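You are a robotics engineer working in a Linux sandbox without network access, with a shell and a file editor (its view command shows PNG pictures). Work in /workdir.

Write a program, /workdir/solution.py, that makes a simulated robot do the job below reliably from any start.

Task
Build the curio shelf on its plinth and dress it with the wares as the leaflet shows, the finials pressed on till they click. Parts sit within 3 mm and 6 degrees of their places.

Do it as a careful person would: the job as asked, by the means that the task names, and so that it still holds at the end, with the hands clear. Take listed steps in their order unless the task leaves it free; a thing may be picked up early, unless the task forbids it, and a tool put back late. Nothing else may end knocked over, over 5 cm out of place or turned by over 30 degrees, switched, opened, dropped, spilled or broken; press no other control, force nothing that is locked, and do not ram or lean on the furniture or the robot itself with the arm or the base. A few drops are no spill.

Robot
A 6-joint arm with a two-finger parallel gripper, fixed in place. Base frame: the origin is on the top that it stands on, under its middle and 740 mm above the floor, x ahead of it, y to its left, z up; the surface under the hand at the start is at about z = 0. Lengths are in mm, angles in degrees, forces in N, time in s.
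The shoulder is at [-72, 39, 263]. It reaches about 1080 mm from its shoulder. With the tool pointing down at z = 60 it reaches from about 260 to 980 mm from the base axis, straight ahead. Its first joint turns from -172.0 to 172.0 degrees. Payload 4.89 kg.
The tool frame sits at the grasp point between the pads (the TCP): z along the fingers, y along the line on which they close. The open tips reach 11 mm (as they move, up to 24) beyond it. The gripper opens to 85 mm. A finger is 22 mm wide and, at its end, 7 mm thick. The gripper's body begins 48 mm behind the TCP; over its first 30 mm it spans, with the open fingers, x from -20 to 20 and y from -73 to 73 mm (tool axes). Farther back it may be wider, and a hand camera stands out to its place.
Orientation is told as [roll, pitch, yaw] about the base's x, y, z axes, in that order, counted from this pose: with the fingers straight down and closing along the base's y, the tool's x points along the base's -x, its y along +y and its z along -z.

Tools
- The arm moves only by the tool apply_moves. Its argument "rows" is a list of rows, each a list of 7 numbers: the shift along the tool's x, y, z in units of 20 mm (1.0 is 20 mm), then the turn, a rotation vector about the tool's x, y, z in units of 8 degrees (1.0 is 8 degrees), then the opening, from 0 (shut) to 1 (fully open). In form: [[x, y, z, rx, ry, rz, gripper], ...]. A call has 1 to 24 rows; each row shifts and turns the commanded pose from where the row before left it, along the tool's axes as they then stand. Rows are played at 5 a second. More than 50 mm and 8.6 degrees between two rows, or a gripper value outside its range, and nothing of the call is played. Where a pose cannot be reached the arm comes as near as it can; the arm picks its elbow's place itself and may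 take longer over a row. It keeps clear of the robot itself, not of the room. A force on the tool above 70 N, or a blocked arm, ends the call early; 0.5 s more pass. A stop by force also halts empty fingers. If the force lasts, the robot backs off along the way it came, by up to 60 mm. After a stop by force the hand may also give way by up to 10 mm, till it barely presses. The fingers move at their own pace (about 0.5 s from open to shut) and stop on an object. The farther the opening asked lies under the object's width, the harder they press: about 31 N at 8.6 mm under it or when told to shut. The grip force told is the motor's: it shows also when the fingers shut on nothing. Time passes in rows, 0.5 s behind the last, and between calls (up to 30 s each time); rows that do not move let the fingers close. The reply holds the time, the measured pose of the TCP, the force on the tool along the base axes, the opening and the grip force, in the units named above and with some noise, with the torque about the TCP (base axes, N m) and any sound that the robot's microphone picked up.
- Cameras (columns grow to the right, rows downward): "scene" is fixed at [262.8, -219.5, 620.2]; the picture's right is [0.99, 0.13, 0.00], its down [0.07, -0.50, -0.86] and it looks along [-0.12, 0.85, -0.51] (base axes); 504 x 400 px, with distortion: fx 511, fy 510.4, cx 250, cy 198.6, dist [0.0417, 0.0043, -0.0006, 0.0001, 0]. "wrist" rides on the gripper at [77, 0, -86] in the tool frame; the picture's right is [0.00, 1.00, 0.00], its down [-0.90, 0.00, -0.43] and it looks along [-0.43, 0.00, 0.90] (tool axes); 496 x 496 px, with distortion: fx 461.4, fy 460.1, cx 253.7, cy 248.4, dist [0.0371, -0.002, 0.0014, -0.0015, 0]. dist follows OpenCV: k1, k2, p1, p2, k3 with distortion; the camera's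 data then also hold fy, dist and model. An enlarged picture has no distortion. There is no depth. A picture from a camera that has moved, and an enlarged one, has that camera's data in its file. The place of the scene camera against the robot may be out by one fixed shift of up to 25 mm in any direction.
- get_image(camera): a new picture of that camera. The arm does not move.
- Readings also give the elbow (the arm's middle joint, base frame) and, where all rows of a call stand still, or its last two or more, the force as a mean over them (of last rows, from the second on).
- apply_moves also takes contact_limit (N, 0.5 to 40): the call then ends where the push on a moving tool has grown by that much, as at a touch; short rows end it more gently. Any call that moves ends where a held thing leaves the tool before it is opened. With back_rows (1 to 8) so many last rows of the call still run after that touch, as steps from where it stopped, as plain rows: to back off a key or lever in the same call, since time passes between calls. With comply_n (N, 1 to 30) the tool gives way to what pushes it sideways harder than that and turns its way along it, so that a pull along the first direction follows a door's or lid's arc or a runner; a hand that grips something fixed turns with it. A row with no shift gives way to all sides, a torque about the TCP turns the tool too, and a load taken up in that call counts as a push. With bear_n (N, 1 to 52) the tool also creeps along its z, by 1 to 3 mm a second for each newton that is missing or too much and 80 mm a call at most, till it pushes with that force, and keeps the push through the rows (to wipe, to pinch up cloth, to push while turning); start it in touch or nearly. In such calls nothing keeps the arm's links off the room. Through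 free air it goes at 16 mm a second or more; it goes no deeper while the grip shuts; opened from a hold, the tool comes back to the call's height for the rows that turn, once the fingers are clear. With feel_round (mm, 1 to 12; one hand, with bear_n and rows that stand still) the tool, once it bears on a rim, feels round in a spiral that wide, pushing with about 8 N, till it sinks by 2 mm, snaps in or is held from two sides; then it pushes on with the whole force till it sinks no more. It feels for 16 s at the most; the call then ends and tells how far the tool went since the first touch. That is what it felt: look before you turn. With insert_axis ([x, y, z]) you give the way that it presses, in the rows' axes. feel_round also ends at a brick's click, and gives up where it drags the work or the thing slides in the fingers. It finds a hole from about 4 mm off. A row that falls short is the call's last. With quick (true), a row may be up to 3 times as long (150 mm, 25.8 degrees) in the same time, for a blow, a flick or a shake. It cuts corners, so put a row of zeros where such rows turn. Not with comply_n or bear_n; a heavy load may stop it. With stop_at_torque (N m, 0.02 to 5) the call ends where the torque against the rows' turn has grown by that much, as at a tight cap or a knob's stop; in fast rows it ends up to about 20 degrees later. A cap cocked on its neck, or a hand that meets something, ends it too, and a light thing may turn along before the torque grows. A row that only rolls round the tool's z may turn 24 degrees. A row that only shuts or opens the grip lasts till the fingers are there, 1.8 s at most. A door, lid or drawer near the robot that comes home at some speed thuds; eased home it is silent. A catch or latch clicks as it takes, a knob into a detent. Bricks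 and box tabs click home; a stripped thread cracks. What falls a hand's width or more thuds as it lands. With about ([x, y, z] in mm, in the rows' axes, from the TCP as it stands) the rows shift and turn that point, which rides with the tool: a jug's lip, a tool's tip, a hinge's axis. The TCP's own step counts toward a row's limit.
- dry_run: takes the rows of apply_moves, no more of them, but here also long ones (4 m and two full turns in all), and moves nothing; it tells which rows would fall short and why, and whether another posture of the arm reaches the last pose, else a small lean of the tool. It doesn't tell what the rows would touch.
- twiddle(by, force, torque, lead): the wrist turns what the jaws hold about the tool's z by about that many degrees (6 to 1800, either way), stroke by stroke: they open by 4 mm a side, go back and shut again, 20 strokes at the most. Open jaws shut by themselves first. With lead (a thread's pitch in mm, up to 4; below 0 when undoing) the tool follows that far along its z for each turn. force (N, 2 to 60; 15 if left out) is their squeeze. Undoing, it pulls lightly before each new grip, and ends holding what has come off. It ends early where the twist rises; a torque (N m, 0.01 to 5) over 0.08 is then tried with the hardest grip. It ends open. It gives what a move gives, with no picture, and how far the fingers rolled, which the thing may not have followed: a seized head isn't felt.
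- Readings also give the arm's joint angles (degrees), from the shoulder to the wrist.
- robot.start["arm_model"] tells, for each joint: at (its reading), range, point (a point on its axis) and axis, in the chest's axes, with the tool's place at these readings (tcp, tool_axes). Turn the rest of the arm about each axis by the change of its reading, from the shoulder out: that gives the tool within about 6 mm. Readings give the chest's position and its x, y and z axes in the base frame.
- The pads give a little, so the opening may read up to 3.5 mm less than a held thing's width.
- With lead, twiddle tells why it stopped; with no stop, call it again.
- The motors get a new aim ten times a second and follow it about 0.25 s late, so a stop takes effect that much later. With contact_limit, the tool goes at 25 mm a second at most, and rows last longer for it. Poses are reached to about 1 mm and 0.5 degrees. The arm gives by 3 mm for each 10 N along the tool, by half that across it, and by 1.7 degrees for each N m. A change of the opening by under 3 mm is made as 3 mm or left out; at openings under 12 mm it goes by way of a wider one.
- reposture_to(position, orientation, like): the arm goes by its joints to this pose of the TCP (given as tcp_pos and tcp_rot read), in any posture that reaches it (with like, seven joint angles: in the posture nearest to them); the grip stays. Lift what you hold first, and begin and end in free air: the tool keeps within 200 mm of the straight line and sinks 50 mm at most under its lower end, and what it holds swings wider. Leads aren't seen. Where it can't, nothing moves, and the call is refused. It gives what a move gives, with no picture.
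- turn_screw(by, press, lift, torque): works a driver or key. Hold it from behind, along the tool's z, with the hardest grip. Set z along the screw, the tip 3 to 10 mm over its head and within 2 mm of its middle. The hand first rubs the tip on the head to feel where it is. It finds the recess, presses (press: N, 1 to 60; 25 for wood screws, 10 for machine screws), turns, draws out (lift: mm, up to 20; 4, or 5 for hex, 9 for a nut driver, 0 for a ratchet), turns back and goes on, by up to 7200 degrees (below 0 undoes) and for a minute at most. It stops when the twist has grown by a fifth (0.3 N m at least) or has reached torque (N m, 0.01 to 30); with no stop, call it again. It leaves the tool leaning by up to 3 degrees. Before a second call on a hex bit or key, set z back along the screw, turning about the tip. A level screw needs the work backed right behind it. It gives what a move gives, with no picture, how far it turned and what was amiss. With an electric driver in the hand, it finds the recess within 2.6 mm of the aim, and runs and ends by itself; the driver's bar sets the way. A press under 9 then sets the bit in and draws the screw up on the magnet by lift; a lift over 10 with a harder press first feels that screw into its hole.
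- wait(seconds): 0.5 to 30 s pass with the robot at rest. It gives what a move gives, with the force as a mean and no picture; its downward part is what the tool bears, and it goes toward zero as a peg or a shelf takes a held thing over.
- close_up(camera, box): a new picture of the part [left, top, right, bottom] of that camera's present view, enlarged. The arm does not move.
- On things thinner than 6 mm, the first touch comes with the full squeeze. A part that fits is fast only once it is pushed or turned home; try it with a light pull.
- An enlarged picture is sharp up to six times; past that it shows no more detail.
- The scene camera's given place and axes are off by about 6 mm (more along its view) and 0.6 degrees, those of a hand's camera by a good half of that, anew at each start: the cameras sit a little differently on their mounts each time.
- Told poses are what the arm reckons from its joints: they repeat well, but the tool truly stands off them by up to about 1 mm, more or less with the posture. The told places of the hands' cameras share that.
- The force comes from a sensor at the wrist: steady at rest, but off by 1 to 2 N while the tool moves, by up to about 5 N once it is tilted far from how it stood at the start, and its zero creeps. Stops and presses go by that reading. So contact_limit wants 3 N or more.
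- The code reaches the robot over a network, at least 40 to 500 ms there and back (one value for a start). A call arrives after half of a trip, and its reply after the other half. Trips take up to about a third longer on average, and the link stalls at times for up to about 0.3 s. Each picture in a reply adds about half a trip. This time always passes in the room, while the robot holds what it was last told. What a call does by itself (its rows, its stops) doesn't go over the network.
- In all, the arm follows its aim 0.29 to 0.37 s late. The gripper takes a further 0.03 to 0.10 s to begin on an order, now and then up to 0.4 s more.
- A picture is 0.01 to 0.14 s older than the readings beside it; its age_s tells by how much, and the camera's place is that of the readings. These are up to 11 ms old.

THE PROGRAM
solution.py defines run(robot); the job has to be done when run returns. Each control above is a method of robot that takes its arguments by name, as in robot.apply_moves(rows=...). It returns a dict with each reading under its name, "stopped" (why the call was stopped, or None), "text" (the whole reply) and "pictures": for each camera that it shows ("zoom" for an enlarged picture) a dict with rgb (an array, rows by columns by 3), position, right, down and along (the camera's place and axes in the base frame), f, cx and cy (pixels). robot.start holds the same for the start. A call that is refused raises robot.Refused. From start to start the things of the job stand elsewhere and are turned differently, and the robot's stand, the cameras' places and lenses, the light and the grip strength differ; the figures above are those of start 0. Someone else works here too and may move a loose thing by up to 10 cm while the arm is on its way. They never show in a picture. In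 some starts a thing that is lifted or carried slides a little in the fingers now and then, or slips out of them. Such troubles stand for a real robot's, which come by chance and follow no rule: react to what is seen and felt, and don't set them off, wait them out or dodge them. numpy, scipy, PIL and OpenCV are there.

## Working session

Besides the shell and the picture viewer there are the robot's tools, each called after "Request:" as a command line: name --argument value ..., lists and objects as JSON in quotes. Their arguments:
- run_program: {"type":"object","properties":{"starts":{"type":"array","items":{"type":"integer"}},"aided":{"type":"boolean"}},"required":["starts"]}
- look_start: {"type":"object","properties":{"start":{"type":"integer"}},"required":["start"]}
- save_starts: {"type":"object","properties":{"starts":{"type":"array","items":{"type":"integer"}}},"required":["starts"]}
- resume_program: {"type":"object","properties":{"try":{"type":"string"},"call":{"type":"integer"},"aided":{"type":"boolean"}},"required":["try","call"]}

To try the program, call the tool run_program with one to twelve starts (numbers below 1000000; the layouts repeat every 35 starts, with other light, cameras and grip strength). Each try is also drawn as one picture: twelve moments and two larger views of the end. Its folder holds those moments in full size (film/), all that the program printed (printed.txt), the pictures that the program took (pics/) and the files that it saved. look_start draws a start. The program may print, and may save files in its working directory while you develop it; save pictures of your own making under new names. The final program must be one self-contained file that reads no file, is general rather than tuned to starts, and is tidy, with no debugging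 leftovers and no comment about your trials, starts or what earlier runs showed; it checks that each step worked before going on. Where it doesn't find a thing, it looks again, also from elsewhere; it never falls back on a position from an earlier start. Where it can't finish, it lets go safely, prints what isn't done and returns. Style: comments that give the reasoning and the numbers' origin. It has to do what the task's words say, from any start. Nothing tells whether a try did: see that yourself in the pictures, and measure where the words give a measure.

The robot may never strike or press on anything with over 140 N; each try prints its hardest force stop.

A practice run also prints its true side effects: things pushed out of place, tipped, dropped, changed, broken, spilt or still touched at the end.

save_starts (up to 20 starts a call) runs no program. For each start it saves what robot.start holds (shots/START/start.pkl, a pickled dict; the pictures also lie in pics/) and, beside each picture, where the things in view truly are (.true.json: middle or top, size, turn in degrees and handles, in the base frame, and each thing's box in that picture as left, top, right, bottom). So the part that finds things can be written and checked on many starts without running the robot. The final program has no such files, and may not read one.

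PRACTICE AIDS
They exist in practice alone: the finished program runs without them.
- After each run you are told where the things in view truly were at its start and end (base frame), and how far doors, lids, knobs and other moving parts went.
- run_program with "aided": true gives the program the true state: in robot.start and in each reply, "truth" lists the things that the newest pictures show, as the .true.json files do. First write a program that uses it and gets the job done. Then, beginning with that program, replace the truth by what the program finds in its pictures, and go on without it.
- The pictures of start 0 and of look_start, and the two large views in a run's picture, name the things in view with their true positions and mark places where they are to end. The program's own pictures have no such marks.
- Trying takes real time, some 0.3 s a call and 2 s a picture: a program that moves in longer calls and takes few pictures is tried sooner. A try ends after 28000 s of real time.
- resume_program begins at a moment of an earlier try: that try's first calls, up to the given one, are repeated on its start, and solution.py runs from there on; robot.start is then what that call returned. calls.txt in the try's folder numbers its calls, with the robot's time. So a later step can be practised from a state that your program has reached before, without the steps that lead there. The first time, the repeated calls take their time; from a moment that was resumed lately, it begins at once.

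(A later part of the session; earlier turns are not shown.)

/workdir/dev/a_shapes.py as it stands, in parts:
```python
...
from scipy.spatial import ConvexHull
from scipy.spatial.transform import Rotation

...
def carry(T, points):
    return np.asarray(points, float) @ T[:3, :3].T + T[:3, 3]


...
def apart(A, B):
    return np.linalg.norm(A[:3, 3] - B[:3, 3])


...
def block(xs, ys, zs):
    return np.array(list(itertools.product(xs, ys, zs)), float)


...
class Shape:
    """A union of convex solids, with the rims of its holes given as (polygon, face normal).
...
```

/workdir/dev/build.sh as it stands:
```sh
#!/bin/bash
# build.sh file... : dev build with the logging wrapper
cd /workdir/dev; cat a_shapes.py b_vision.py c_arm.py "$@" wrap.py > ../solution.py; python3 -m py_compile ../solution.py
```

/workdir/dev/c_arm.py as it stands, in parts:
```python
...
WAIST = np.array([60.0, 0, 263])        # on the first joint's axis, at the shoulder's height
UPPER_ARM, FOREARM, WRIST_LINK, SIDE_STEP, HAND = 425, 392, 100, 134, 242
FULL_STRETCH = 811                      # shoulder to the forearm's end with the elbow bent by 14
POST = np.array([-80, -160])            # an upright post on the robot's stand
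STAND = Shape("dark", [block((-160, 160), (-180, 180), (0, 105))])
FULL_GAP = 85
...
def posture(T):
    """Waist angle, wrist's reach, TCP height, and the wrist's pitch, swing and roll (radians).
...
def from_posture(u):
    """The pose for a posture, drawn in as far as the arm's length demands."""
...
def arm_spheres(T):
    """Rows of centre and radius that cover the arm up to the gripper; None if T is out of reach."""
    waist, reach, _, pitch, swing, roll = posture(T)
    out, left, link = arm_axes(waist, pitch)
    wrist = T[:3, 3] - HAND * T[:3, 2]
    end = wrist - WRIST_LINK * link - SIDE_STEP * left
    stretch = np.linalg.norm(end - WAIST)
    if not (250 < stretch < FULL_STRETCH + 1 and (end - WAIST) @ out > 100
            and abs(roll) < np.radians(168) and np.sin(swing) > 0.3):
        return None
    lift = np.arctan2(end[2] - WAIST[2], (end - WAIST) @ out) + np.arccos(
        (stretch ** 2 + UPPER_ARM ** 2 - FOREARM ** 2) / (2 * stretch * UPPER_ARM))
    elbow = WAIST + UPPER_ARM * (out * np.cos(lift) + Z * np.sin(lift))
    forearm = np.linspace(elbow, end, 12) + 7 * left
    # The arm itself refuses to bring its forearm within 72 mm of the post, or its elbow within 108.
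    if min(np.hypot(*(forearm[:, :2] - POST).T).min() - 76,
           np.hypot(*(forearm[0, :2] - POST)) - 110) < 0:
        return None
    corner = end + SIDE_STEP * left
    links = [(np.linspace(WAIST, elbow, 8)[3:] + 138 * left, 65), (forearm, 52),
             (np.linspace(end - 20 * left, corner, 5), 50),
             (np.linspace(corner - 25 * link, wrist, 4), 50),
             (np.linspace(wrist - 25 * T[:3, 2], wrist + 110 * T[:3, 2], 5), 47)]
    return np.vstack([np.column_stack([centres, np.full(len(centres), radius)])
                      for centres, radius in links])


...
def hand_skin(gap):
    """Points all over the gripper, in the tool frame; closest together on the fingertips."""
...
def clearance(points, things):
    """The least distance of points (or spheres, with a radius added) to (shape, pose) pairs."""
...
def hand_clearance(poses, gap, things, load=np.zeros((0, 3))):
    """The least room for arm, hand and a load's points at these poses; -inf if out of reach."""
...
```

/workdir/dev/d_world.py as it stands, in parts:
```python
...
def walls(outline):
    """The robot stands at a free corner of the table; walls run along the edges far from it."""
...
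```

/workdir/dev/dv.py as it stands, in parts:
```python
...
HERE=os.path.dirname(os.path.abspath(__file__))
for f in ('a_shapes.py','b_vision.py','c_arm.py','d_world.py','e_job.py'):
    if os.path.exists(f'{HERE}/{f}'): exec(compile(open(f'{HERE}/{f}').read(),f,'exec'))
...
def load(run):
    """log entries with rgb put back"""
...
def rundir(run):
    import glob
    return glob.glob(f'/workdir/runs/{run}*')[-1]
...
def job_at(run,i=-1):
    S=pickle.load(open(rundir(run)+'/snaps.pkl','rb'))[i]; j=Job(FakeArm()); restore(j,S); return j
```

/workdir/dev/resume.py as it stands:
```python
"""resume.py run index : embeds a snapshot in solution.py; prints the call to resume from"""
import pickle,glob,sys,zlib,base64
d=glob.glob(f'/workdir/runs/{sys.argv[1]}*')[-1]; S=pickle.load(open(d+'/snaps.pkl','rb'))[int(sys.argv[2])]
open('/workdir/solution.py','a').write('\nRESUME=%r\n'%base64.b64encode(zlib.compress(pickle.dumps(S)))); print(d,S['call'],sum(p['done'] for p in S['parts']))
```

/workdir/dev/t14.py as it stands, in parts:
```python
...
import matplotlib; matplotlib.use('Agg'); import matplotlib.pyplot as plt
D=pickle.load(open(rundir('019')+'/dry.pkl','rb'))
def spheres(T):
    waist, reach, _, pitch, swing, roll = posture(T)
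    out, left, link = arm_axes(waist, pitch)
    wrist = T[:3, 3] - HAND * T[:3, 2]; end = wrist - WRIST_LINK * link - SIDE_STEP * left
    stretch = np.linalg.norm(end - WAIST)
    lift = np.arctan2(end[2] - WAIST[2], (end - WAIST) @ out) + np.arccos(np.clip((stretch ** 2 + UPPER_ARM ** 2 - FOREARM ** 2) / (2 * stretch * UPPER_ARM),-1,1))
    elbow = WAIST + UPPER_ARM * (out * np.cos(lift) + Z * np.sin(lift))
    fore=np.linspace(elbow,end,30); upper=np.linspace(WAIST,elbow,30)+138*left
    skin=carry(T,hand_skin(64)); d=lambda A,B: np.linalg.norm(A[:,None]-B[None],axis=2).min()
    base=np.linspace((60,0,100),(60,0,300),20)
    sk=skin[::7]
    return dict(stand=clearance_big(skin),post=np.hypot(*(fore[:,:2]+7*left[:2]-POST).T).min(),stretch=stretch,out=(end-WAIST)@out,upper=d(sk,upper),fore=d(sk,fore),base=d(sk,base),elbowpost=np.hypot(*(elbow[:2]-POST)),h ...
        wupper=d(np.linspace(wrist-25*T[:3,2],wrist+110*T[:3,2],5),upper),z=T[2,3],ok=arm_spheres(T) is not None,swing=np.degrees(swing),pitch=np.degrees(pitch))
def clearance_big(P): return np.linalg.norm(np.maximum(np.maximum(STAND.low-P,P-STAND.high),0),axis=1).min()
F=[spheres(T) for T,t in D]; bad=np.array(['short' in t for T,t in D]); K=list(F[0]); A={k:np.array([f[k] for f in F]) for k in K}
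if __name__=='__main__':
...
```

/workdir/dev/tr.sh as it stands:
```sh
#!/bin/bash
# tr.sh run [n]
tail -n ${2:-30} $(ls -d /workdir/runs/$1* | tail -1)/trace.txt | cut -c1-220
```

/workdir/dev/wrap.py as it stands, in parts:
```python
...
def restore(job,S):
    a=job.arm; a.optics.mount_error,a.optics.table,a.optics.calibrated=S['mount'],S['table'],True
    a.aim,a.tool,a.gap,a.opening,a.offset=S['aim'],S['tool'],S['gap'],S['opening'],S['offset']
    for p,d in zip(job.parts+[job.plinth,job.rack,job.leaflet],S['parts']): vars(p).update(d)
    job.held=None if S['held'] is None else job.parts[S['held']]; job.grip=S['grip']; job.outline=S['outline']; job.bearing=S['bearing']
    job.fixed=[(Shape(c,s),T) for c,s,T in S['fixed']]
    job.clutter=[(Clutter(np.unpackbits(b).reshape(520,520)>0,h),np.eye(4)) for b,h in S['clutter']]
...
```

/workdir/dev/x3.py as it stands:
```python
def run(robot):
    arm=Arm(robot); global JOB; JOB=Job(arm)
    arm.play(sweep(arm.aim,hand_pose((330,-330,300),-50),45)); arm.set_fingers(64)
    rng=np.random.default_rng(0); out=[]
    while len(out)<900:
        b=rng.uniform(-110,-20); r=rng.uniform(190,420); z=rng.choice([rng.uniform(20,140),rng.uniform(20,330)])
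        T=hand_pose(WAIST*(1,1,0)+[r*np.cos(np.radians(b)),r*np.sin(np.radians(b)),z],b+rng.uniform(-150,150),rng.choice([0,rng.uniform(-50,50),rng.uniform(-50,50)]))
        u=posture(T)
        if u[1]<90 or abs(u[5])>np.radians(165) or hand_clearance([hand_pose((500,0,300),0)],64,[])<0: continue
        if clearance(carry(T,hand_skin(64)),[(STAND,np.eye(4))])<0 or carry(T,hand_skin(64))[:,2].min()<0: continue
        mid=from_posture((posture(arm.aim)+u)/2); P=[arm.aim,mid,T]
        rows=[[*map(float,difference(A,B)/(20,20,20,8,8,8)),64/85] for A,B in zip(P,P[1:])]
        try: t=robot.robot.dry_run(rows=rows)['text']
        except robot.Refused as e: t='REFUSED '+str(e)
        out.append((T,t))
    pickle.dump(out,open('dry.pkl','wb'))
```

View /workdir/v/a.png

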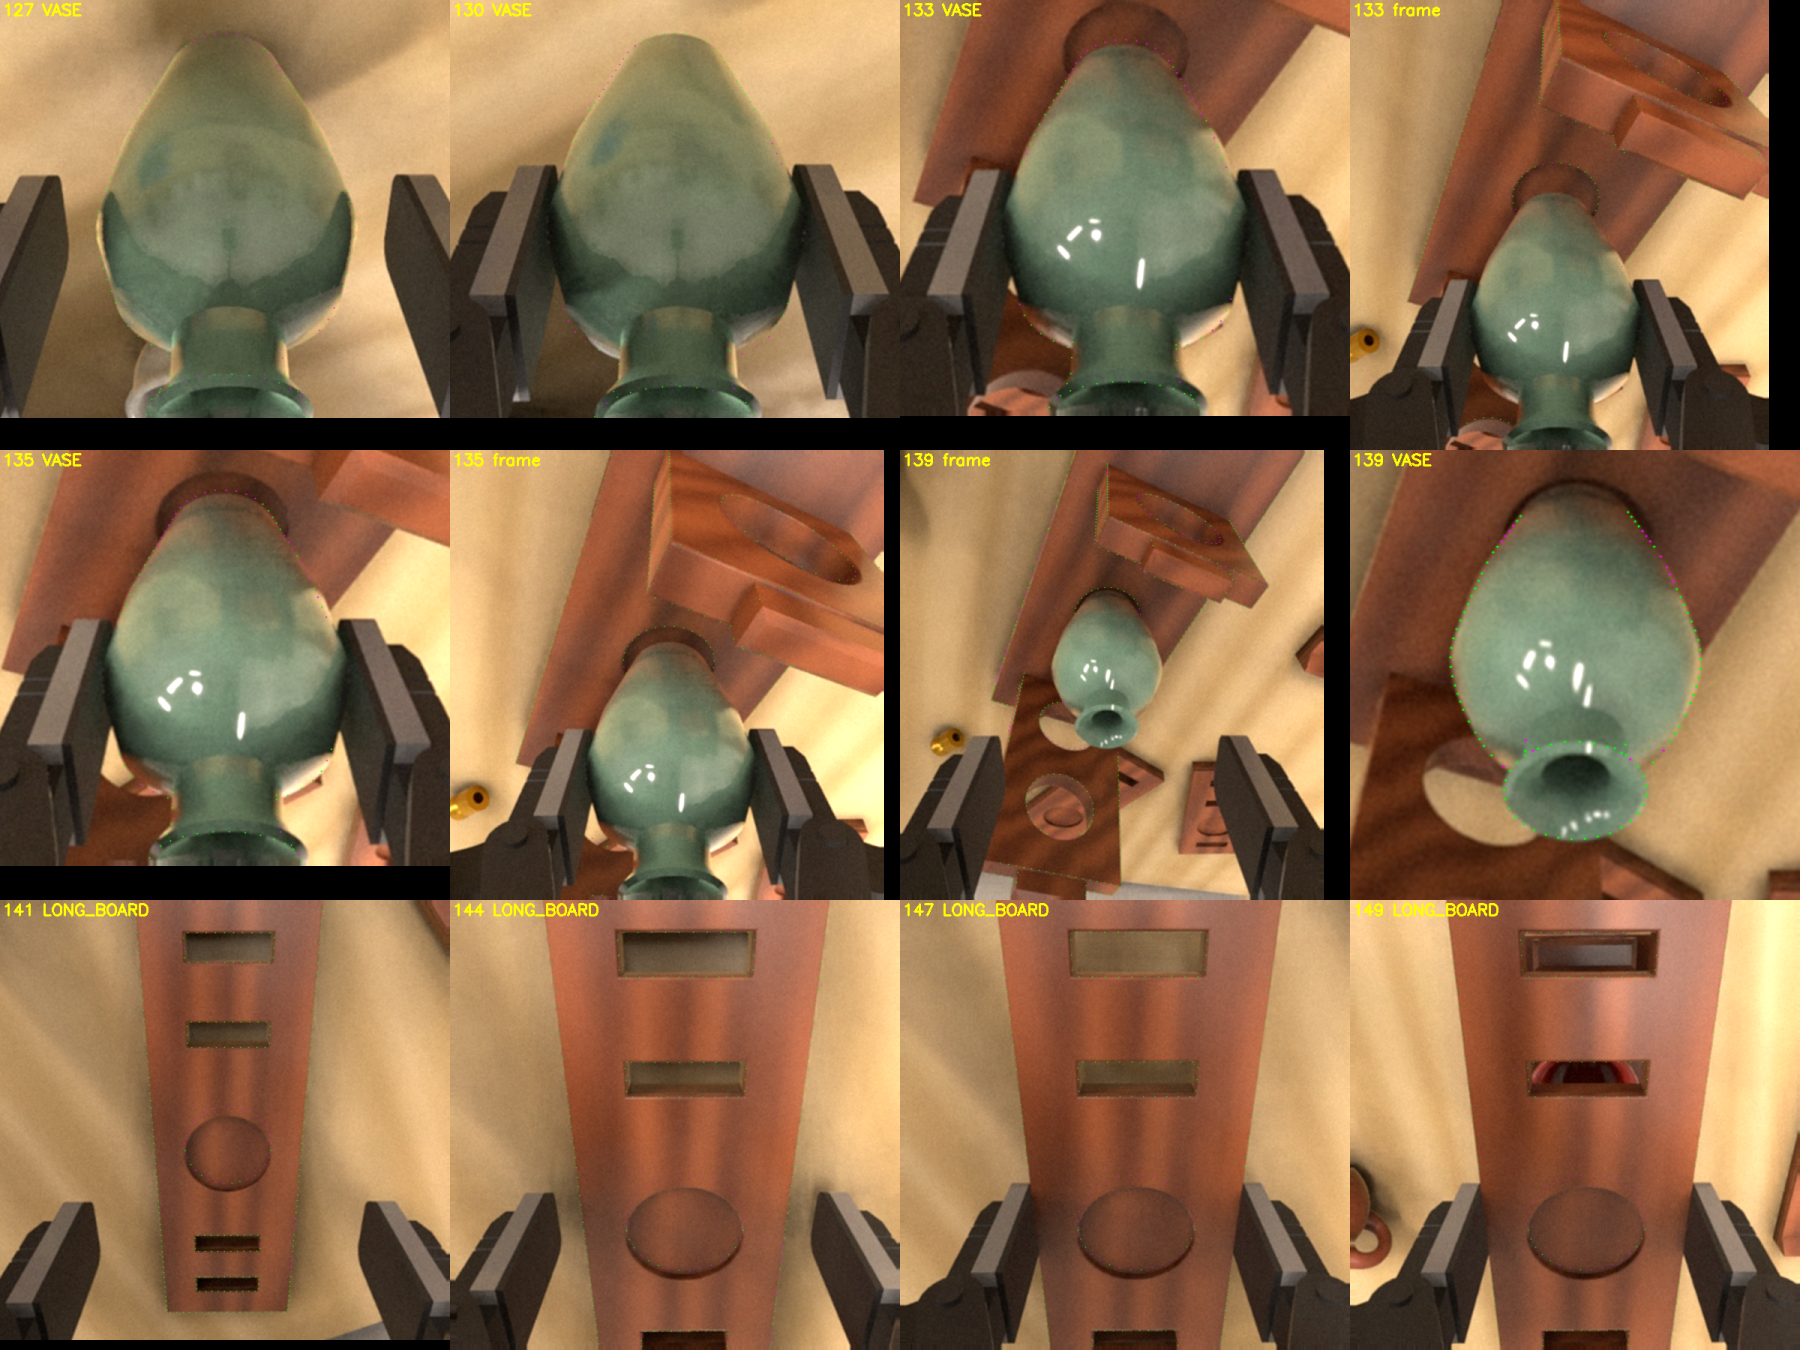

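```bash
cd /workdir/dev; sed -i '/matplotlib/d; /fig,ax=/,$d' t14.py; cat >> t14.py <<'E'
  left=bad.copy()
  for it in range(6):
    best=max(((((A[k]<np.percentile(A[k][~bad],0.2))&left).sum(),k) for k in K if k!='ok'))
    k=best[1]; th=np.percentile(A[k][~bad],0.2); print(k,'<',round(th,1),best[0]); left&=~(A[k]<th)
  print(left.sum())
  for i in np.flatnonzero(left)[:16]: print(D[i][0][:3,3].round(),{k:round(float(v)) for k,v in F[i].items()},D[i][1].split('body;')[1][:32])
E
python3 t14.py
```

```text
stand good min/2% [  1.  14.  48. 244. 280.]
post good min/2% [ 73.  92. 110. 286. 380.]
stretch good min/2% [148. 154. 172. 433. 496.]
out good min/2% [ 11.  63. 116. 415. 490.]
upper good min/2% [ 89. 103. 151. 363. 395.]
fore good min/2% [ 52.  73. 103. 205. 218.]
base good min/2% [116. 138. 173. 356. 395.]
elbowpost good min/2% [ 89. 106. 143. 499. 581.]
handpost good min/2% [ 22. 103. 168. 428. 481.]
wupper good min/2% [150. 185. 221. 437. 454.]
z good min/2% [ 20.  27.  38. 319. 330.]
ok good min/2% [0. 0. 0. 1. 1.]
swing good min/2% [ 50.  60.  75. 134. 140.]
pitch good min/2% [-43. -23.  -7.  42.  47.]
model ok & bad 21 model no & good 278
post < 82.2 157
stretch < 148.8 118
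upper < 89.2 17
handpost < 34.2 3
stand < 2.5 2
elbowpost < 94.6 2
29
[  96. -230.   80.] {'stand': 10, 'post': 152, 'stretch': 297, 'out': 293, 'upper': 245, 'fore': 82, 'base': 202, 'elbowpost': 148, 'handpost': 158, 'wupper': 325, 'z': 80, 'ok': 1, 'swing': 116, 'pitch': 40}  short by 52.0 mm and 8.0 degree
[  36. -256.  102.] {'stand': 8, 'post': 93, 'stretch': 178, 'out': 158, 'upper': 140, 'fore': 197, 'base': 185, 'elbowpost': 240, 'handpost': 45, 'wupper': 200, 'z': 102, 'ok': 0, 'swing': 67, 'pitch': 33}  short by 33.0 mm and 4.0 degree
[  -7. -242.   28.] {'stand': 4, 'post': 119, 'stretch': 187, 'out': 182, 'upper': 272, 'fore': 100, 'base': 190, 'elbowpost': 129, 'handpost': 81, 'wupper': 255, 'z': 28, 'ok': 0, 'swing': 132, 'pitch': 10}  short by 78.0 mm and 27.0 degre
[  83. -389.  170.] {'stand': 179, 'post': 95, 'stretch': 305, 'out': 266, 'upper': 286, 'fore': 131, 'base': 290, 'elbowpost': 224, 'handpost': 178, 'wupper': 367, 'z': 170, 'ok': 1, 'swing': 90, 'pitch': 0}  short by 4.0 mm and 0.0 degrees
[ 104. -243.  129.] {'stand': 20, 'post': 109, 'stretch': 155, 'out': 103, 'upper': 111, 'fore': 192, 'base': 171, 'elbowpost': 395, 'handpost': 113, 'wupper': 174, 'z': 129, 'ok': 0, 'swing': 73, 'pitch': 16}  short by 88.0 mm and 50.0 degre
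[  97. -324.   54.] {'stand': 74, 'post': 91, 'stretch': 200, 'out': 197, 'upper': 264, 'fore': 165, 'base': 258, 'elbowpost': 127, 'handpost': 180, 'wupper': 275, 'z': 54, 'ok': 0, 'swing': 90, 'pitch': 0}  short by 9.0 mm and 2.0 degrees
[  93. -382.   49.] {'stand': 134, 'post': 85, 'stretch': 267, 'out': 265, 'upper': 309, 'fore': 174, 'base': 314, 'elbowpost': 99, 'handpost': 207, 'wupper': 331, 'z': 49, 'ok': 0, 'swing': 84, 'pitch': 4}  short by 13.0 mm and 5.0 degree
[  10. -250.  152.] {'stand': 65, 'post': 96, 'stretch': 175, 'out': 116, 'upper': 147, 'fore': 131, 'base': 152, 'elbowpost': 396, 'handpost': 72, 'wupper': 217, 'z': 152, 'ok': 0, 'swing': 90, 'pitch': 0}  short by 105.0 mm and 13.0 degr
[  52. -395.   97.] {'stand': 159, 'post': 85, 'stretch': 263, 'out': 254, 'upper': 312, 'fore': 162, 'base': 335, 'elbowpost': 142, 'handpost': 199, 'wupper': 327, 'z': 97, 'ok': 1, 'swing': 92, 'pitch': -5}  short by 29.0 mm and 8.0 degree
[ 146. -282.   36.] {'stand': 22, 'post': 218, 'stretch': 201, 'out': 198, 'upper': 291, 'fore': 108, 'base': 226, 'elbowpost': 233, 'handpost': 216, 'wupper': 259, 'z': 36, 'ok': 0, 'swing': 129, 'pitch': 1}  short by 9.0 mm and 3.0 degrees
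[  16. -219.  119.] {'stand': 11, 'post': 92, 'stretch': 295, 'out': 282, 'upper': 227, 'fore': 79, 'base': 191, 'elbowpost': 148, 'handpost': 79, 'wupper': 306, 'z': 119, 'ok': 1, 'swing': 117, 'pitch': 39}  short by 13.0 mm and 2.0 degree
[  15. -261.  133.] {'stand': 43, 'post': 85, 'stretch': 171, 'out': 128, 'upper': 170, 'fore': 156, 'base': 200, 'elbowpost': 347, 'handpost': 36, 'wupper': 228, 'z': 133, 'ok': 0, 'swing': 90, 'pitch': 0}  short by 99.0 mm and 4.0 degree
[   5. -256.  137.] {'stand': 37, 'post': 87, 'stretch': 171, 'out': 125, 'upper': 163, 'fore': 165, 'base': 191, 'elbowpost': 359, 'handpost': 76, 'wupper': 225, 'z': 137, 'ok': 0, 'swing': 90, 'pitch': 0}  short by 112.0 mm and 50.0 degr
[ -15. -240.  239.] {'stand': 125, 'post': 101, 'stretch': 245, 'out': 113, 'upper': 155, 'fore': 131, 'base': 153, 'elbowpost': 473, 'handpost': 52, 'wupper': 238, 'z': 239, 'ok': 0, 'swing': 90, 'pitch': 0}  short by 132.0 mm and 17.0 degr
[ 122. -312.   56.] {'stand': 85, 'post': 92, 'stretch': 264, 'out': 259, 'upper': 228, 'fore': 172, 'base': 268, 'elbowpost': 126, 'handpost': 185, 'wupper': 330, 'z': 56, 'ok': 1, 'swing': 85, 'pitch': 18}  short by 4.0 mm and 1.0 degrees
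[  85. -354.   37.] {'stand': 79, 'post': 90, 'stretch': 229, 'out': 228, 'upper': 291, 'fore': 131, 'base': 260, 'elbowpost': 97, 'handpost': 151, 'wupper': 294, 'z': 37, 'ok': 0, 'swing': 90, 'pitch': 0}  short by 19.0 mm and 0.0 degree
```

```bash
cd /workdir/dev; cat > t15.py <<'E'
from dv import *
from scipy.optimize import differential_evolution
D=pickle.load(open(rundir('019')+'/dry.pkl','rb'))
exec(open('t14.py').read().split("F=[spheres")[0].split("'rb'))\n")[1].replace("return dict(","return dict(F=fore,E=elbow,L=left,S=sk,"))
F=[spheres(T) for T,t in D]; bad=np.array(['short' in t for T,t in D]); A={k:np.array([f[k] for f in F]) for k in F[0]}
def ok(p):
    P=p[:2]; f=np.linalg.norm(A['F'][...,:2]+p[2]*A['L'][:,None,:2]-P,axis=2)
    return (f.min(1)>p[3])&(f[:,0]>p[4])&(f[:,-1]>p[5])&(A['stretch']>p[6])&(A['stand']>p[7])&(A['upper']>p[8])&(A['handpost']>p[9])&(A['fore']>p[10])
cost=lambda p:(lambda o:5*(o&bad).sum()+(~o&~bad).sum())(ok(p))
r=differential_evolution(cost,[(-110,-50),(-190,-130),(-20,30),(60,110),(70,130),(70,130),(140,200),(0,30),(80,140),(20,80),(40,80)],seed=1,maxiter=150,tol=0)
o=ok(r.x); print(r.x.round(),(o&bad).sum(),(~o&~bad).sum())
for i in np.flatnonzero(o&bad): print(D[i][0][:3,3].round(),{k:round(float(v)) for k,v in F[i].items() if np.ndim(v)==0},D[i][1].split('body;')[1][:32])
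E
python3 t15.py; grep -h -m1 "" /dev/null; python3 - <<'E'
import pickle
for s in (0,1,3,24,27):
    d=pickle.load(open(f'/workdir/shots/{s}/start.pkl','rb')); print(s,d['chest position'],d['arm_model']['point'][0])
E
```

```text
[ -71. -148.   21.  103.  111.   92.  148.   22.   87.   46.   48.] 1 43
[ 327. -225.   22.] {'stand': 94, 'post': 257, 'stretch': 183, 'out': 147, 'upper': 255, 'fore': 123, 'base': 257, 'elbowpost': 411, 'handpost': 337, 'wupper': 144, 'z': 22, 'ok': 0, 'swing': 116, 'pitch': -32}  short by 15.0 mm and 7.0 degree
0 [-0.2, 0.0, 263.0] [60.0, 0.0, 0.0]
1 [-0.2, -0.1, 263.0] [60.0, 0.0, 0.0]
3 [0.0, -0.1, 263.0] [60.0, 0.0, 0.0]
24 [0.1, 0.0, 262.9] [60.0, 0.0, 0.0]
27 [-0.0, -0.1, 263.0] [60.0, 0.0, 0.0]
```

```bash
cd /workdir/dev; python3 - <<'E'
s=open('x3.py').read()
s=s.replace("b=rng.uniform(-110,-20); r=rng.uniform(190,420)","b=rng.uniform(-115,-60); r=rng.uniform(300,950)").replace("<900","<1200")
s=s.replace("if u[1]<90 or","if not -114<np.degrees(u[0])<-98 or apart(from_posture(u),T)>.1 or u[1]<90 or")
open('x4.py','w').write(s)
E
./build.sh d_world.py e_job.py x4.py
```

```text
(no output)
```

Request:
run_program --starts '[27]' --aided true

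```text
start 27: the program ran to its end; ended at 148 s after 1203 calls; force stops 0; side effects: none; picture: runs/020_start27/film.png
truly, at the start (base frame, mm): shelf plinth middle [262.0, -525.0, 11.0], turned -99.0 degrees; medium upright middle [385.0, -234.0, 48.0], turned -90.0 degrees; medium upright middle [385.0, -298.0, 48.0], turned -90.0 degrees; tallest upright middle [385.0, -170.0, 73.0], turned -90.0 degrees; short upright middle [385.0, -330.0, 38.0], turned -90.0 degrees; tall upright middle [385.0, -202.0, 63.0], turned -90.0 degrees; short upright middle [385.0, -266.0, 38.0], turned -90.0 degrees; long shelf board middle [268.0, -797.0, 5.0], turned -117.0 degrees; short shelf board middle [397.0, -766.0, 5.0], turned -75.0 degrees; top shelf board middle [420.0, -492.0, 9.0], turned 81.0 degrees; show cup middle [262.0, -281.0, 14.0], turned -155.0 degrees; bud vase middle [176.0, -310.0, 40.0], turned -88.0 degrees; show teapot middle [117.0, -515.0, 25.0], turned 141.0 degrees; show teapot lid middle [70.0, -665.0, 14.0], turned 131.0 degrees; brass finial middle [166.0, -728.0, 8.0], turned -130.0 degrees; brass finial middle [31.0, -476.0, 8.0], turned 16.0 degrees
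truly, at the end (base frame, mm): shelf plinth middle [262.0, -525.0, 11.0], turned -99.0 degrees; medium upright middle [385.0, -234.0, 48.0], turned -90.0 degrees; medium upright middle [385.0, -298.0, 48.0], turned -90.0 degrees; tallest upright middle [385.0, -170.0, 73.0], turned -90.0 degrees; short upright middle [385.0, -330.0, 38.0], turned -90.0 degrees; tall upright middle [385.0, -202.0, 63.0], turned -90.0 degrees; short upright middle [385.0, -266.0, 38.0], turned -90.0 degrees; long shelf board middle [268.0, -797.0, 5.0], turned -117.0 degrees; short shelf board middle [397.0, -766.0, 5.0], turned -75.0 degrees; top shelf board middle [420.0, -492.0, 9.0], turned 81.0 degrees; show cup middle [468.0, -95.0, 14.0], turned 79.0 degrees; show cup middle [262.0, -281.0, 14.0], turned -155.0 degrees; bud vase middle [176.0, -310.0, 40.0], turned -88.0 degrees; show teapot middle [117.0, -515.0, 25.0], turned 141.0 degrees; show teapot lid middle [70.0, -665.0, 14.0], turned 131.0 degrees; brass finial middle [166.0, -728.0, 8.0], turned -130.0 degrees
calls 4 real 90 cpu 3
```

```bash
cd /workdir/dev; cat > t16.py <<'E'
from dv import *
from scipy.optimize import differential_evolution
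D=pickle.load(open(rundir('019')+'/dry.pkl','rb'))+pickle.load(open(rundir('020')+'/dry.pkl','rb'))
exec(open('t14.py').read().split("F=[spheres")[0].split("'rb'))\n")[1].replace("return dict(","return dict(F=fore,E=elbow,L=left,S=sk,W=np.degrees(waist),"))
F=[spheres(T) for T,t in D]; bad=np.array(['short' in t for T,t in D]); A={k:np.array([f[k] for f in F]) for k in F[0]}
keep=(A['stretch']>160)&(A['stand']>23)&(A['upper']>100)&(A['handpost']>50)&(A['fore']>50)&(A['wupper']>150)
bad=bad[keep]; A={k:v[keep] for k,v in A.items()}; print(len(bad),bad.sum())
for lo in range(150,830,60):
    m=(A['stretch']>=lo)&(A['stretch']<lo+60)
    if (m&bad).any(): print(lo,m.sum(),'waist: good min %.1f bad max %.1f'%(A['W'][m&~bad].min(),A['W'][m&bad].max()))
def ok(p):
    P=p[:2]; C=A['F']+p[2]*A['L'][:,None]; f=np.linalg.norm(C[...,:2]-P,axis=2)
    top=np.linalg.norm(C-np.r_[P+p[8:10],p[6]],axis=2).min(1)
    return (f.min(1)>p[3])&(f[:,0]>p[4])&(f[:,-1]>p[5])&(top>p[7])
cost=lambda p:(lambda o:3*(o&bad).sum()+(~o&~bad).sum())(ok(p))
r=differential_evolution(cost,[(-110,-50),(-190,-130),(6.9,7.1),(60,110),(70,130),(70,130),(450,800),(60,150),(-40,60),(-40,40)],seed=1,maxiter=120,tol=0)
o=ok(r.x); print(r.x.round(),(o&bad).sum(),(~o&~bad).sum())
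E
python3 t16.py
```

```text
1860 262
150 180 waist: good min -138.9 bad max -104.6
210 286 waist: good min -125.4 bad max -107.3
270 255 waist: good min -123.0 bad max -106.8
330 204 waist: good min -113.9 bad max -107.7
390 167 waist: good min -114.0 bad max -109.3
450 144 waist: good min -113.5 bad max -108.8
510 132 waist: good min -113.8 bad max -112.9
570 127 waist: good min -113.9 bad max -112.1
630 121 waist: good min -113.9 bad max -111.3
[ -81. -155.    7.   89.   70.   96.  518.  108.   -0.   35.] 3 61
```

```bash
cd /workdir/dev; cat >> t16.py <<'E'
def ok(p):
    P=p[:2]; C=A['F']+7*A['L'][:,None]; f=np.linalg.norm(C[...,:2]-P,axis=2)
    return np.hypot(f,np.maximum(C[...,2]-p[3],0)).min(1)>p[2]
cost=lambda p:(lambda o:6*(o&bad).sum()+(~o&~bad).sum())(ok(p))
r=differential_evolution(cost,[(-110,-50),(-190,-100),(60,120),(400,800)],seed=1,maxiter=80,tol=0)
o=ok(r.x); print(r.x.round(),(o&bad).sum(),(~o&~bad).sum())
E
sed -i 's/maxiter=120/maxiter=1/' t16.py; python3 t16.py | tail -1
```

```text
[ -82. -142.  101.  598.] 3 82
```

```bash
cd /workdir/dev; python3 - <<'E'
s=open('c_arm.py').read()
old=s[s.index("    if not (250 < stretch"):s.index("    corner = end + SIDE_STEP")]
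s=s.replace(old,'''    if not (165 < stretch < FULL_STRETCH + 1 and (end - WAIST) @ out > 60
            and abs(roll) < np.radians(168) and np.sin(swing) > 0.3):
        return None
    lift = np.arctan2(end[2] - WAIST[2], (end - WAIST) @ out) + np.arccos(
        (stretch ** 2 + UPPER_ARM ** 2 - FOREARM ** 2) / (2 * stretch * UPPER_ARM))
    elbow = WAIST + UPPER_ARM * (out * np.cos(lift) + Z * np.sin(lift))
    upper_arm = np.linspace(WAIST, elbow, 8) + 138 * left
    forearm = np.linspace(elbow, end, 12) + 7 * left
    # The arm refuses to bring its forearm nearer to the post, or its hand nearer to the post or
    # to its own links, than dry runs tell here.
    post = np.linspace(POST * (1, 1, 0), POST, 16)
    hand = carry(T, [(0, 0, 0), (0, 0, -HAND), (0, 0, -120), (80, 0, -100)])
    if (cdist(forearm, post).min() < 102 or cdist(hand, post).min() < 105
            or cdist(hand, upper_arm).min() < 150 or cdist(hand, forearm).min() < 85):
        return None
''')
s=s.replace("links = [(np.linspace(WAIST, elbow, 8)[3:] + 138 * left, 65), (forearm, 52),","links = [(upper_arm[3:], 65), (forearm, 52),")
s=s.replace("POST = np.array([-80, -160])            # an upright post on the robot's stand","POST = np.array([-82, -142, 598])       # the top of a post on the robot's stand")
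s=s.replace('STAND = Shape("dark", [block((-160, 160), (-180, 180), (0, 105))])','STAND = Shape("dark", [block((-180, 180), (-200, 200), (0, 125))])     # with the 20 mm it keeps off')
open('c_arm.py','w').write(s)
s=open('a_shapes.py').read()
s=s.replace("from scipy.spatial.transform","from scipy.spatial.distance import cdist\nfrom scipy.spatial.transform")
open('a_shapes.py','w').write(s)
E
python3 - <<'E'
from dv import *
D=pickle.load(open(rundir('019')+'/dry.pkl','rb'))+pickle.load(open(rundir('020')+'/dry.pkl','rb'))
bad=np.array(['short' in t for T,t in D]); o=np.array([hand_clearance([T],64,[(STAND,np.eye(4))])>2 for T,t in D]); print((o&bad).sum(),(~o&~bad).sum(),len(o))
for i in np.flatnonzero(o&bad): print(D[i][0][:3,3].round(),np.degrees(posture(D[i][0])[[0,3,4,5]]).round(),D[i][1].split('body;')[1][:32])
E
python3 - <<'E'
s=open('/workdir/dev/wrap.py').read()
s=s.replace("job.fixed=[(Shape(c,s),T) for c,s,T in S['fixed']]","job.fixed=[(STAND,np.eye(4))]+list(walls(job.outline))")
open('/workdir/dev/wrap.py','w').write(s)
E
./build.sh d_world.py e_job.py; python3 resume.py 018 2
```

```text
3 179 2100
[  83. -389.  170.] [-107.    0.   90.  -40.]  short by 4.0 mm and 0.0 degrees
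[  33. -277.   40.] [-105.   -0.  112.  -91.]  short by 3.0 mm and 0.0 degrees
[ -52. -400.  100.] [-107.  -38.  120. -148.]  short by 11.0 mm and 2.0 degree
/workdir/runs/018_start27 39 7
```

```bash
cd /workdir/dev; head -3 ../runs/018_start27/calls.txt; tail -2 ../runs/018_start27/calls.txt | cut -c1-200;  ./build.sh d_world.py e_job.py; python3 resume.py 017 5
```

```text
1 0.1 s get_image
2 3.5 s apply_moves
3 3.7 s get_image
186 343.1 s close_up
187 344.8 s apply_moves
/workdir/runs/017_start27 139 5
```

Request:
resume_program --try "017_start27" --call 139 --aided true

```text
start 27: the program ran to its end; ended at 337 s after 41 calls; force stops 0; side effects: none; picture: runs/021_start27/film.png
truly, at the start (base frame, mm): shelf plinth middle [262.0, -525.0, 11.0], turned -99.0 degrees; medium upright middle [385.0, -234.0, 48.0], turned -90.0 degrees; medium upright middle [385.0, -298.0, 48.0], turned -90.0 degrees; tallest upright middle [385.0, -170.0, 73.0], turned -90.0 degrees; short upright middle [385.0, -330.0, 38.0], turned -90.0 degrees; tall upright middle [385.0, -202.0, 63.0], turned -90.0 degrees; short upright middle [385.0, -266.0, 38.0], turned -90.0 degrees; long shelf board middle [268.0, -797.0, 5.0], turned -117.0 degrees; short shelf board middle [397.0, -766.0, 5.0], turned -75.0 degrees; top shelf board middle [420.0, -492.0, 9.0], turned 81.0 degrees; show cup middle [262.0, -281.0, 14.0], turned -155.0 degrees; bud vase middle [176.0, -310.0, 40.0], turned -88.0 degrees; show teapot middle [117.0, -515.0, 25.0], turned 141.0 degrees; show teapot lid middle [70.0, -665.0, 14.0], turned 131.0 degrees; brass finial middle [166.0, -728.0, 8.0], turned -130.0 degrees; brass finial middle [31.0, -476.0, 8.0],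 turned 16.0 degrees
truly, at the end (base frame, mm): shelf plinth middle [262.0, -525.0, 11.0], turned -99.0 degrees; medium upright middle [280.0, -407.0, 52.0], turned -99.0 degrees; short upright middle [385.0, -330.0, 38.0], turned -90.0 degrees; tall upright middle [277.0, -434.0, 137.0], turned -99.0 degrees; long shelf board middle [269.0, -477.0, 87.0], turned -99.0 degrees; short shelf board middle [397.0, -766.0, 5.0], turned -75.0 degrees; top shelf board middle [420.0, -492.0, 9.0], turned 81.0 degrees; show cup middle [88.0, -237.0, 14.0], turned 24.0 degrees; show cup middle [262.0, -281.0, 14.0], turned -155.0 degrees; show teapot lid middle [70.0, -665.0, 14.0], turned 131.0 degrees; upright holder middle [385.0, -250.0, 9.0], turned -90.0 degrees; cup coaster middle [360.0, -27.0, 32.0], turned -90.0 degrees
File "solution.py", line 1522, in run | job.build() | File "solution.py", line 1510, in build | self.take(part, grip) | File "solution.py", line 1361, in take | raise Trouble("the fingers met something") | <run_path>.Trouble: the fingers met something | 
calls 42 real 25 cpu 4
```

```bash
cd /workdir/dev; ./tr.sh 021 4; python3 - <<'E'
from dv import *
L=pickle.load(open(rundir('021')+'/log.pkl','rb')); print(L[-1][2]['text']); j=job_at('021'); T=j.arm.tool
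print(clearance(carry(T,hand_skin(64)),[(STAND,np.eye(4))]), carry(T,hand_skin(64))[:,1].max())
E
```

```text
[37]  placed [-0.06  0.2  -0.92  0.18  0.02  0.12] 0.61 1.0 418.46
[37] == white cup 24 [ 22.  99. -21.]
[39]  refit [-0.1   0.19  0.19  0.01 -0.    0.86] 0.91 1.0 280.86
[41] stop out of reach [  89.44 -243.63   46.55] [-1.4  0.5 -0.9]
t: 336.6
tcp_pos: [89.8, -244.6, 46.7]
tcp_rot: [0.0, 24.2, -82.9]
ft_force: [-1.4, 0.5, -0.9]
moment: [0.01, -0.17, -0.1]
finger_gap: 64.0
grasp_force: 0.0
joint angles: [-105.8, 13.4, 0.0, 147.6, 138.5, 99.2, -21.1]
elbow: [40.0, -97.0, 675.7]
out of reach, approached as far as the arm can: row 10 (row 10: the arm would meet the robot's body; short by 4.0 mm and 0.0 degrees)
joints allow a turn about the tool's z of: [40.0, -20.0]
chest position: [-0.0, -0.1, 263.0]
chest axes: [[1.0, 0.0, 0.0], [0.0, 1.0, 0.0], [0.0, 0.0, 1.0]]
18.09782247263064 -180.52604555070428
```

```bash
cd /workdir/dev; sed -i 's/cdist(forearm, post).min() < 102/cdist(forearm, post).min() < 110/' c_arm.py; ./build.sh d_world.py e_job.py; python3 resume.py 017 5
```

```text
/workdir/runs/017_start27 139 5
```

Request:
resume_program --try "017_start27" --call 139 --aided true

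```text
start 27: the program ran to its end; ended at 344 s after 46 calls; force stops 0; side effects: cs cup white is still touched; picture: runs/022_start27/film.png
truly, at the start (base frame, mm): shelf plinth middle [262.0, -525.0, 11.0], turned -99.0 degrees; medium upright middle [385.0, -234.0, 48.0], turned -90.0 degrees; medium upright middle [385.0, -298.0, 48.0], turned -90.0 degrees; tallest upright middle [385.0, -170.0, 73.0], turned -90.0 degrees; short upright middle [385.0, -330.0, 38.0], turned -90.0 degrees; tall upright middle [385.0, -202.0, 63.0], turned -90.0 degrees; short upright middle [385.0, -266.0, 38.0], turned -90.0 degrees; long shelf board middle [268.0, -797.0, 5.0], turned -117.0 degrees; short shelf board middle [397.0, -766.0, 5.0], turned -75.0 degrees; top shelf board middle [420.0, -492.0, 9.0], turned 81.0 degrees; show cup middle [262.0, -281.0, 14.0], turned -155.0 degrees; bud vase middle [176.0, -310.0, 40.0], turned -88.0 degrees; show teapot middle [117.0, -515.0, 25.0], turned 141.0 degrees; show teapot lid middle [70.0, -665.0, 14.0], turned 131.0 degrees; brass finial middle [166.0, -728.0, 8.0], turned -130.0 degrees; brass finial middle [31.0, -476.0, 8.0], turned 16.0 degrees
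truly, at the end (base frame, mm): shelf plinth middle [262.0, -525.0, 11.0], turned -99.0 degrees; medium upright middle [281.0, -407.0, 52.0], turned -99.0 degrees; medium upright middle [262.0, -525.0, 52.0], turned -99.0 degrees; short upright middle [385.0, -330.0, 38.0], turned -90.0 degrees; tall upright middle [277.0, -434.0, 137.0], turned -99.0 degrees; short upright middle [385.0, -266.0, 38.0], turned -90.0 degrees; long shelf board middle [269.0, -477.0, 87.0], turned -100.0 degrees; top shelf board middle [420.0, -492.0, 9.0], turned 81.0 degrees; show cup middle [272.0, -466.0, 33.0], turned 40.0 degrees; show cup middle [89.0, -237.0, 81.0], turned 24.0 degrees; show cup middle [262.0, -281.0, 14.0], turned -155.0 degrees; show teapot middle [117.0, -515.0, 25.0], turned 141.0 degrees; brass finial middle [31.0, -476.0, 8.0], turned 16.0 degrees; upright holder middle [385.0, -250.0, 9.0], turned -90.0 degrees; cup coaster middle [360.0, -27.0, 32.0], turned -90.0 degrees
File "solution.py", line 1522, in run | job.build() | File "solution.py", line 1516, in build | self.place(part, goal) | File "solution.py", line 1440, in place | self.travel(hover) | File "solution.py", line 1076, in travel | raise Trouble("the arm was stopped on its way") | <run_path>.Trouble: the arm was stopped on its way | 
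calls 47 real 33 cpu 5
```

```bash
cd /workdir/dev; grep -E "==|down|placed|touch|press|find" ../runs/022*/trace.txt | cut -c1-150; ./tr.sh 022 5
```

```text
[1] == long board 0.00 [ 0. 90. 32.]
[16]  down 0.39 [-0.61  0.01 -0.39  0.05 -0.29  0.19] [ 0.1 -0.3  1.2] []
[19]  placed [-1.62 -0.43  0.92 -0.04  0.33 -0.19] 0.90 1.0 765.33
[19] == tall upright 0 [ 0. 90. 38.]
[34]  down -0.44 [-0.43  0.24  0.44 -0.1  -0.1  -0.14] [-0.1  0.5  0.8] []
[37]  placed [-0.17  0.23 -1.23 -0.07  0.06  0.46] 0.64 1.0 418.77
[37] == white cup 36 [ 34. 102. -16.]
[41]  at grip [ 0.57 -0.02 -0.83 -0.19 -0.25  0.12]
[42]  refit [0.22 0.27 0.51 0.01 0.   0.13] 0.90 1.0 285.05
[43]  gap 45.90 48 [-1.9  0.7 -0.4]
[45]  held [ 0.19 -1.07 -4.45  1.23  0.19 -0.  ] 0.94 0.97301537 207.55
[46] stop out of reach [  89.04 -241.33  102.35] [-2.4  0.9 -1.7]
```

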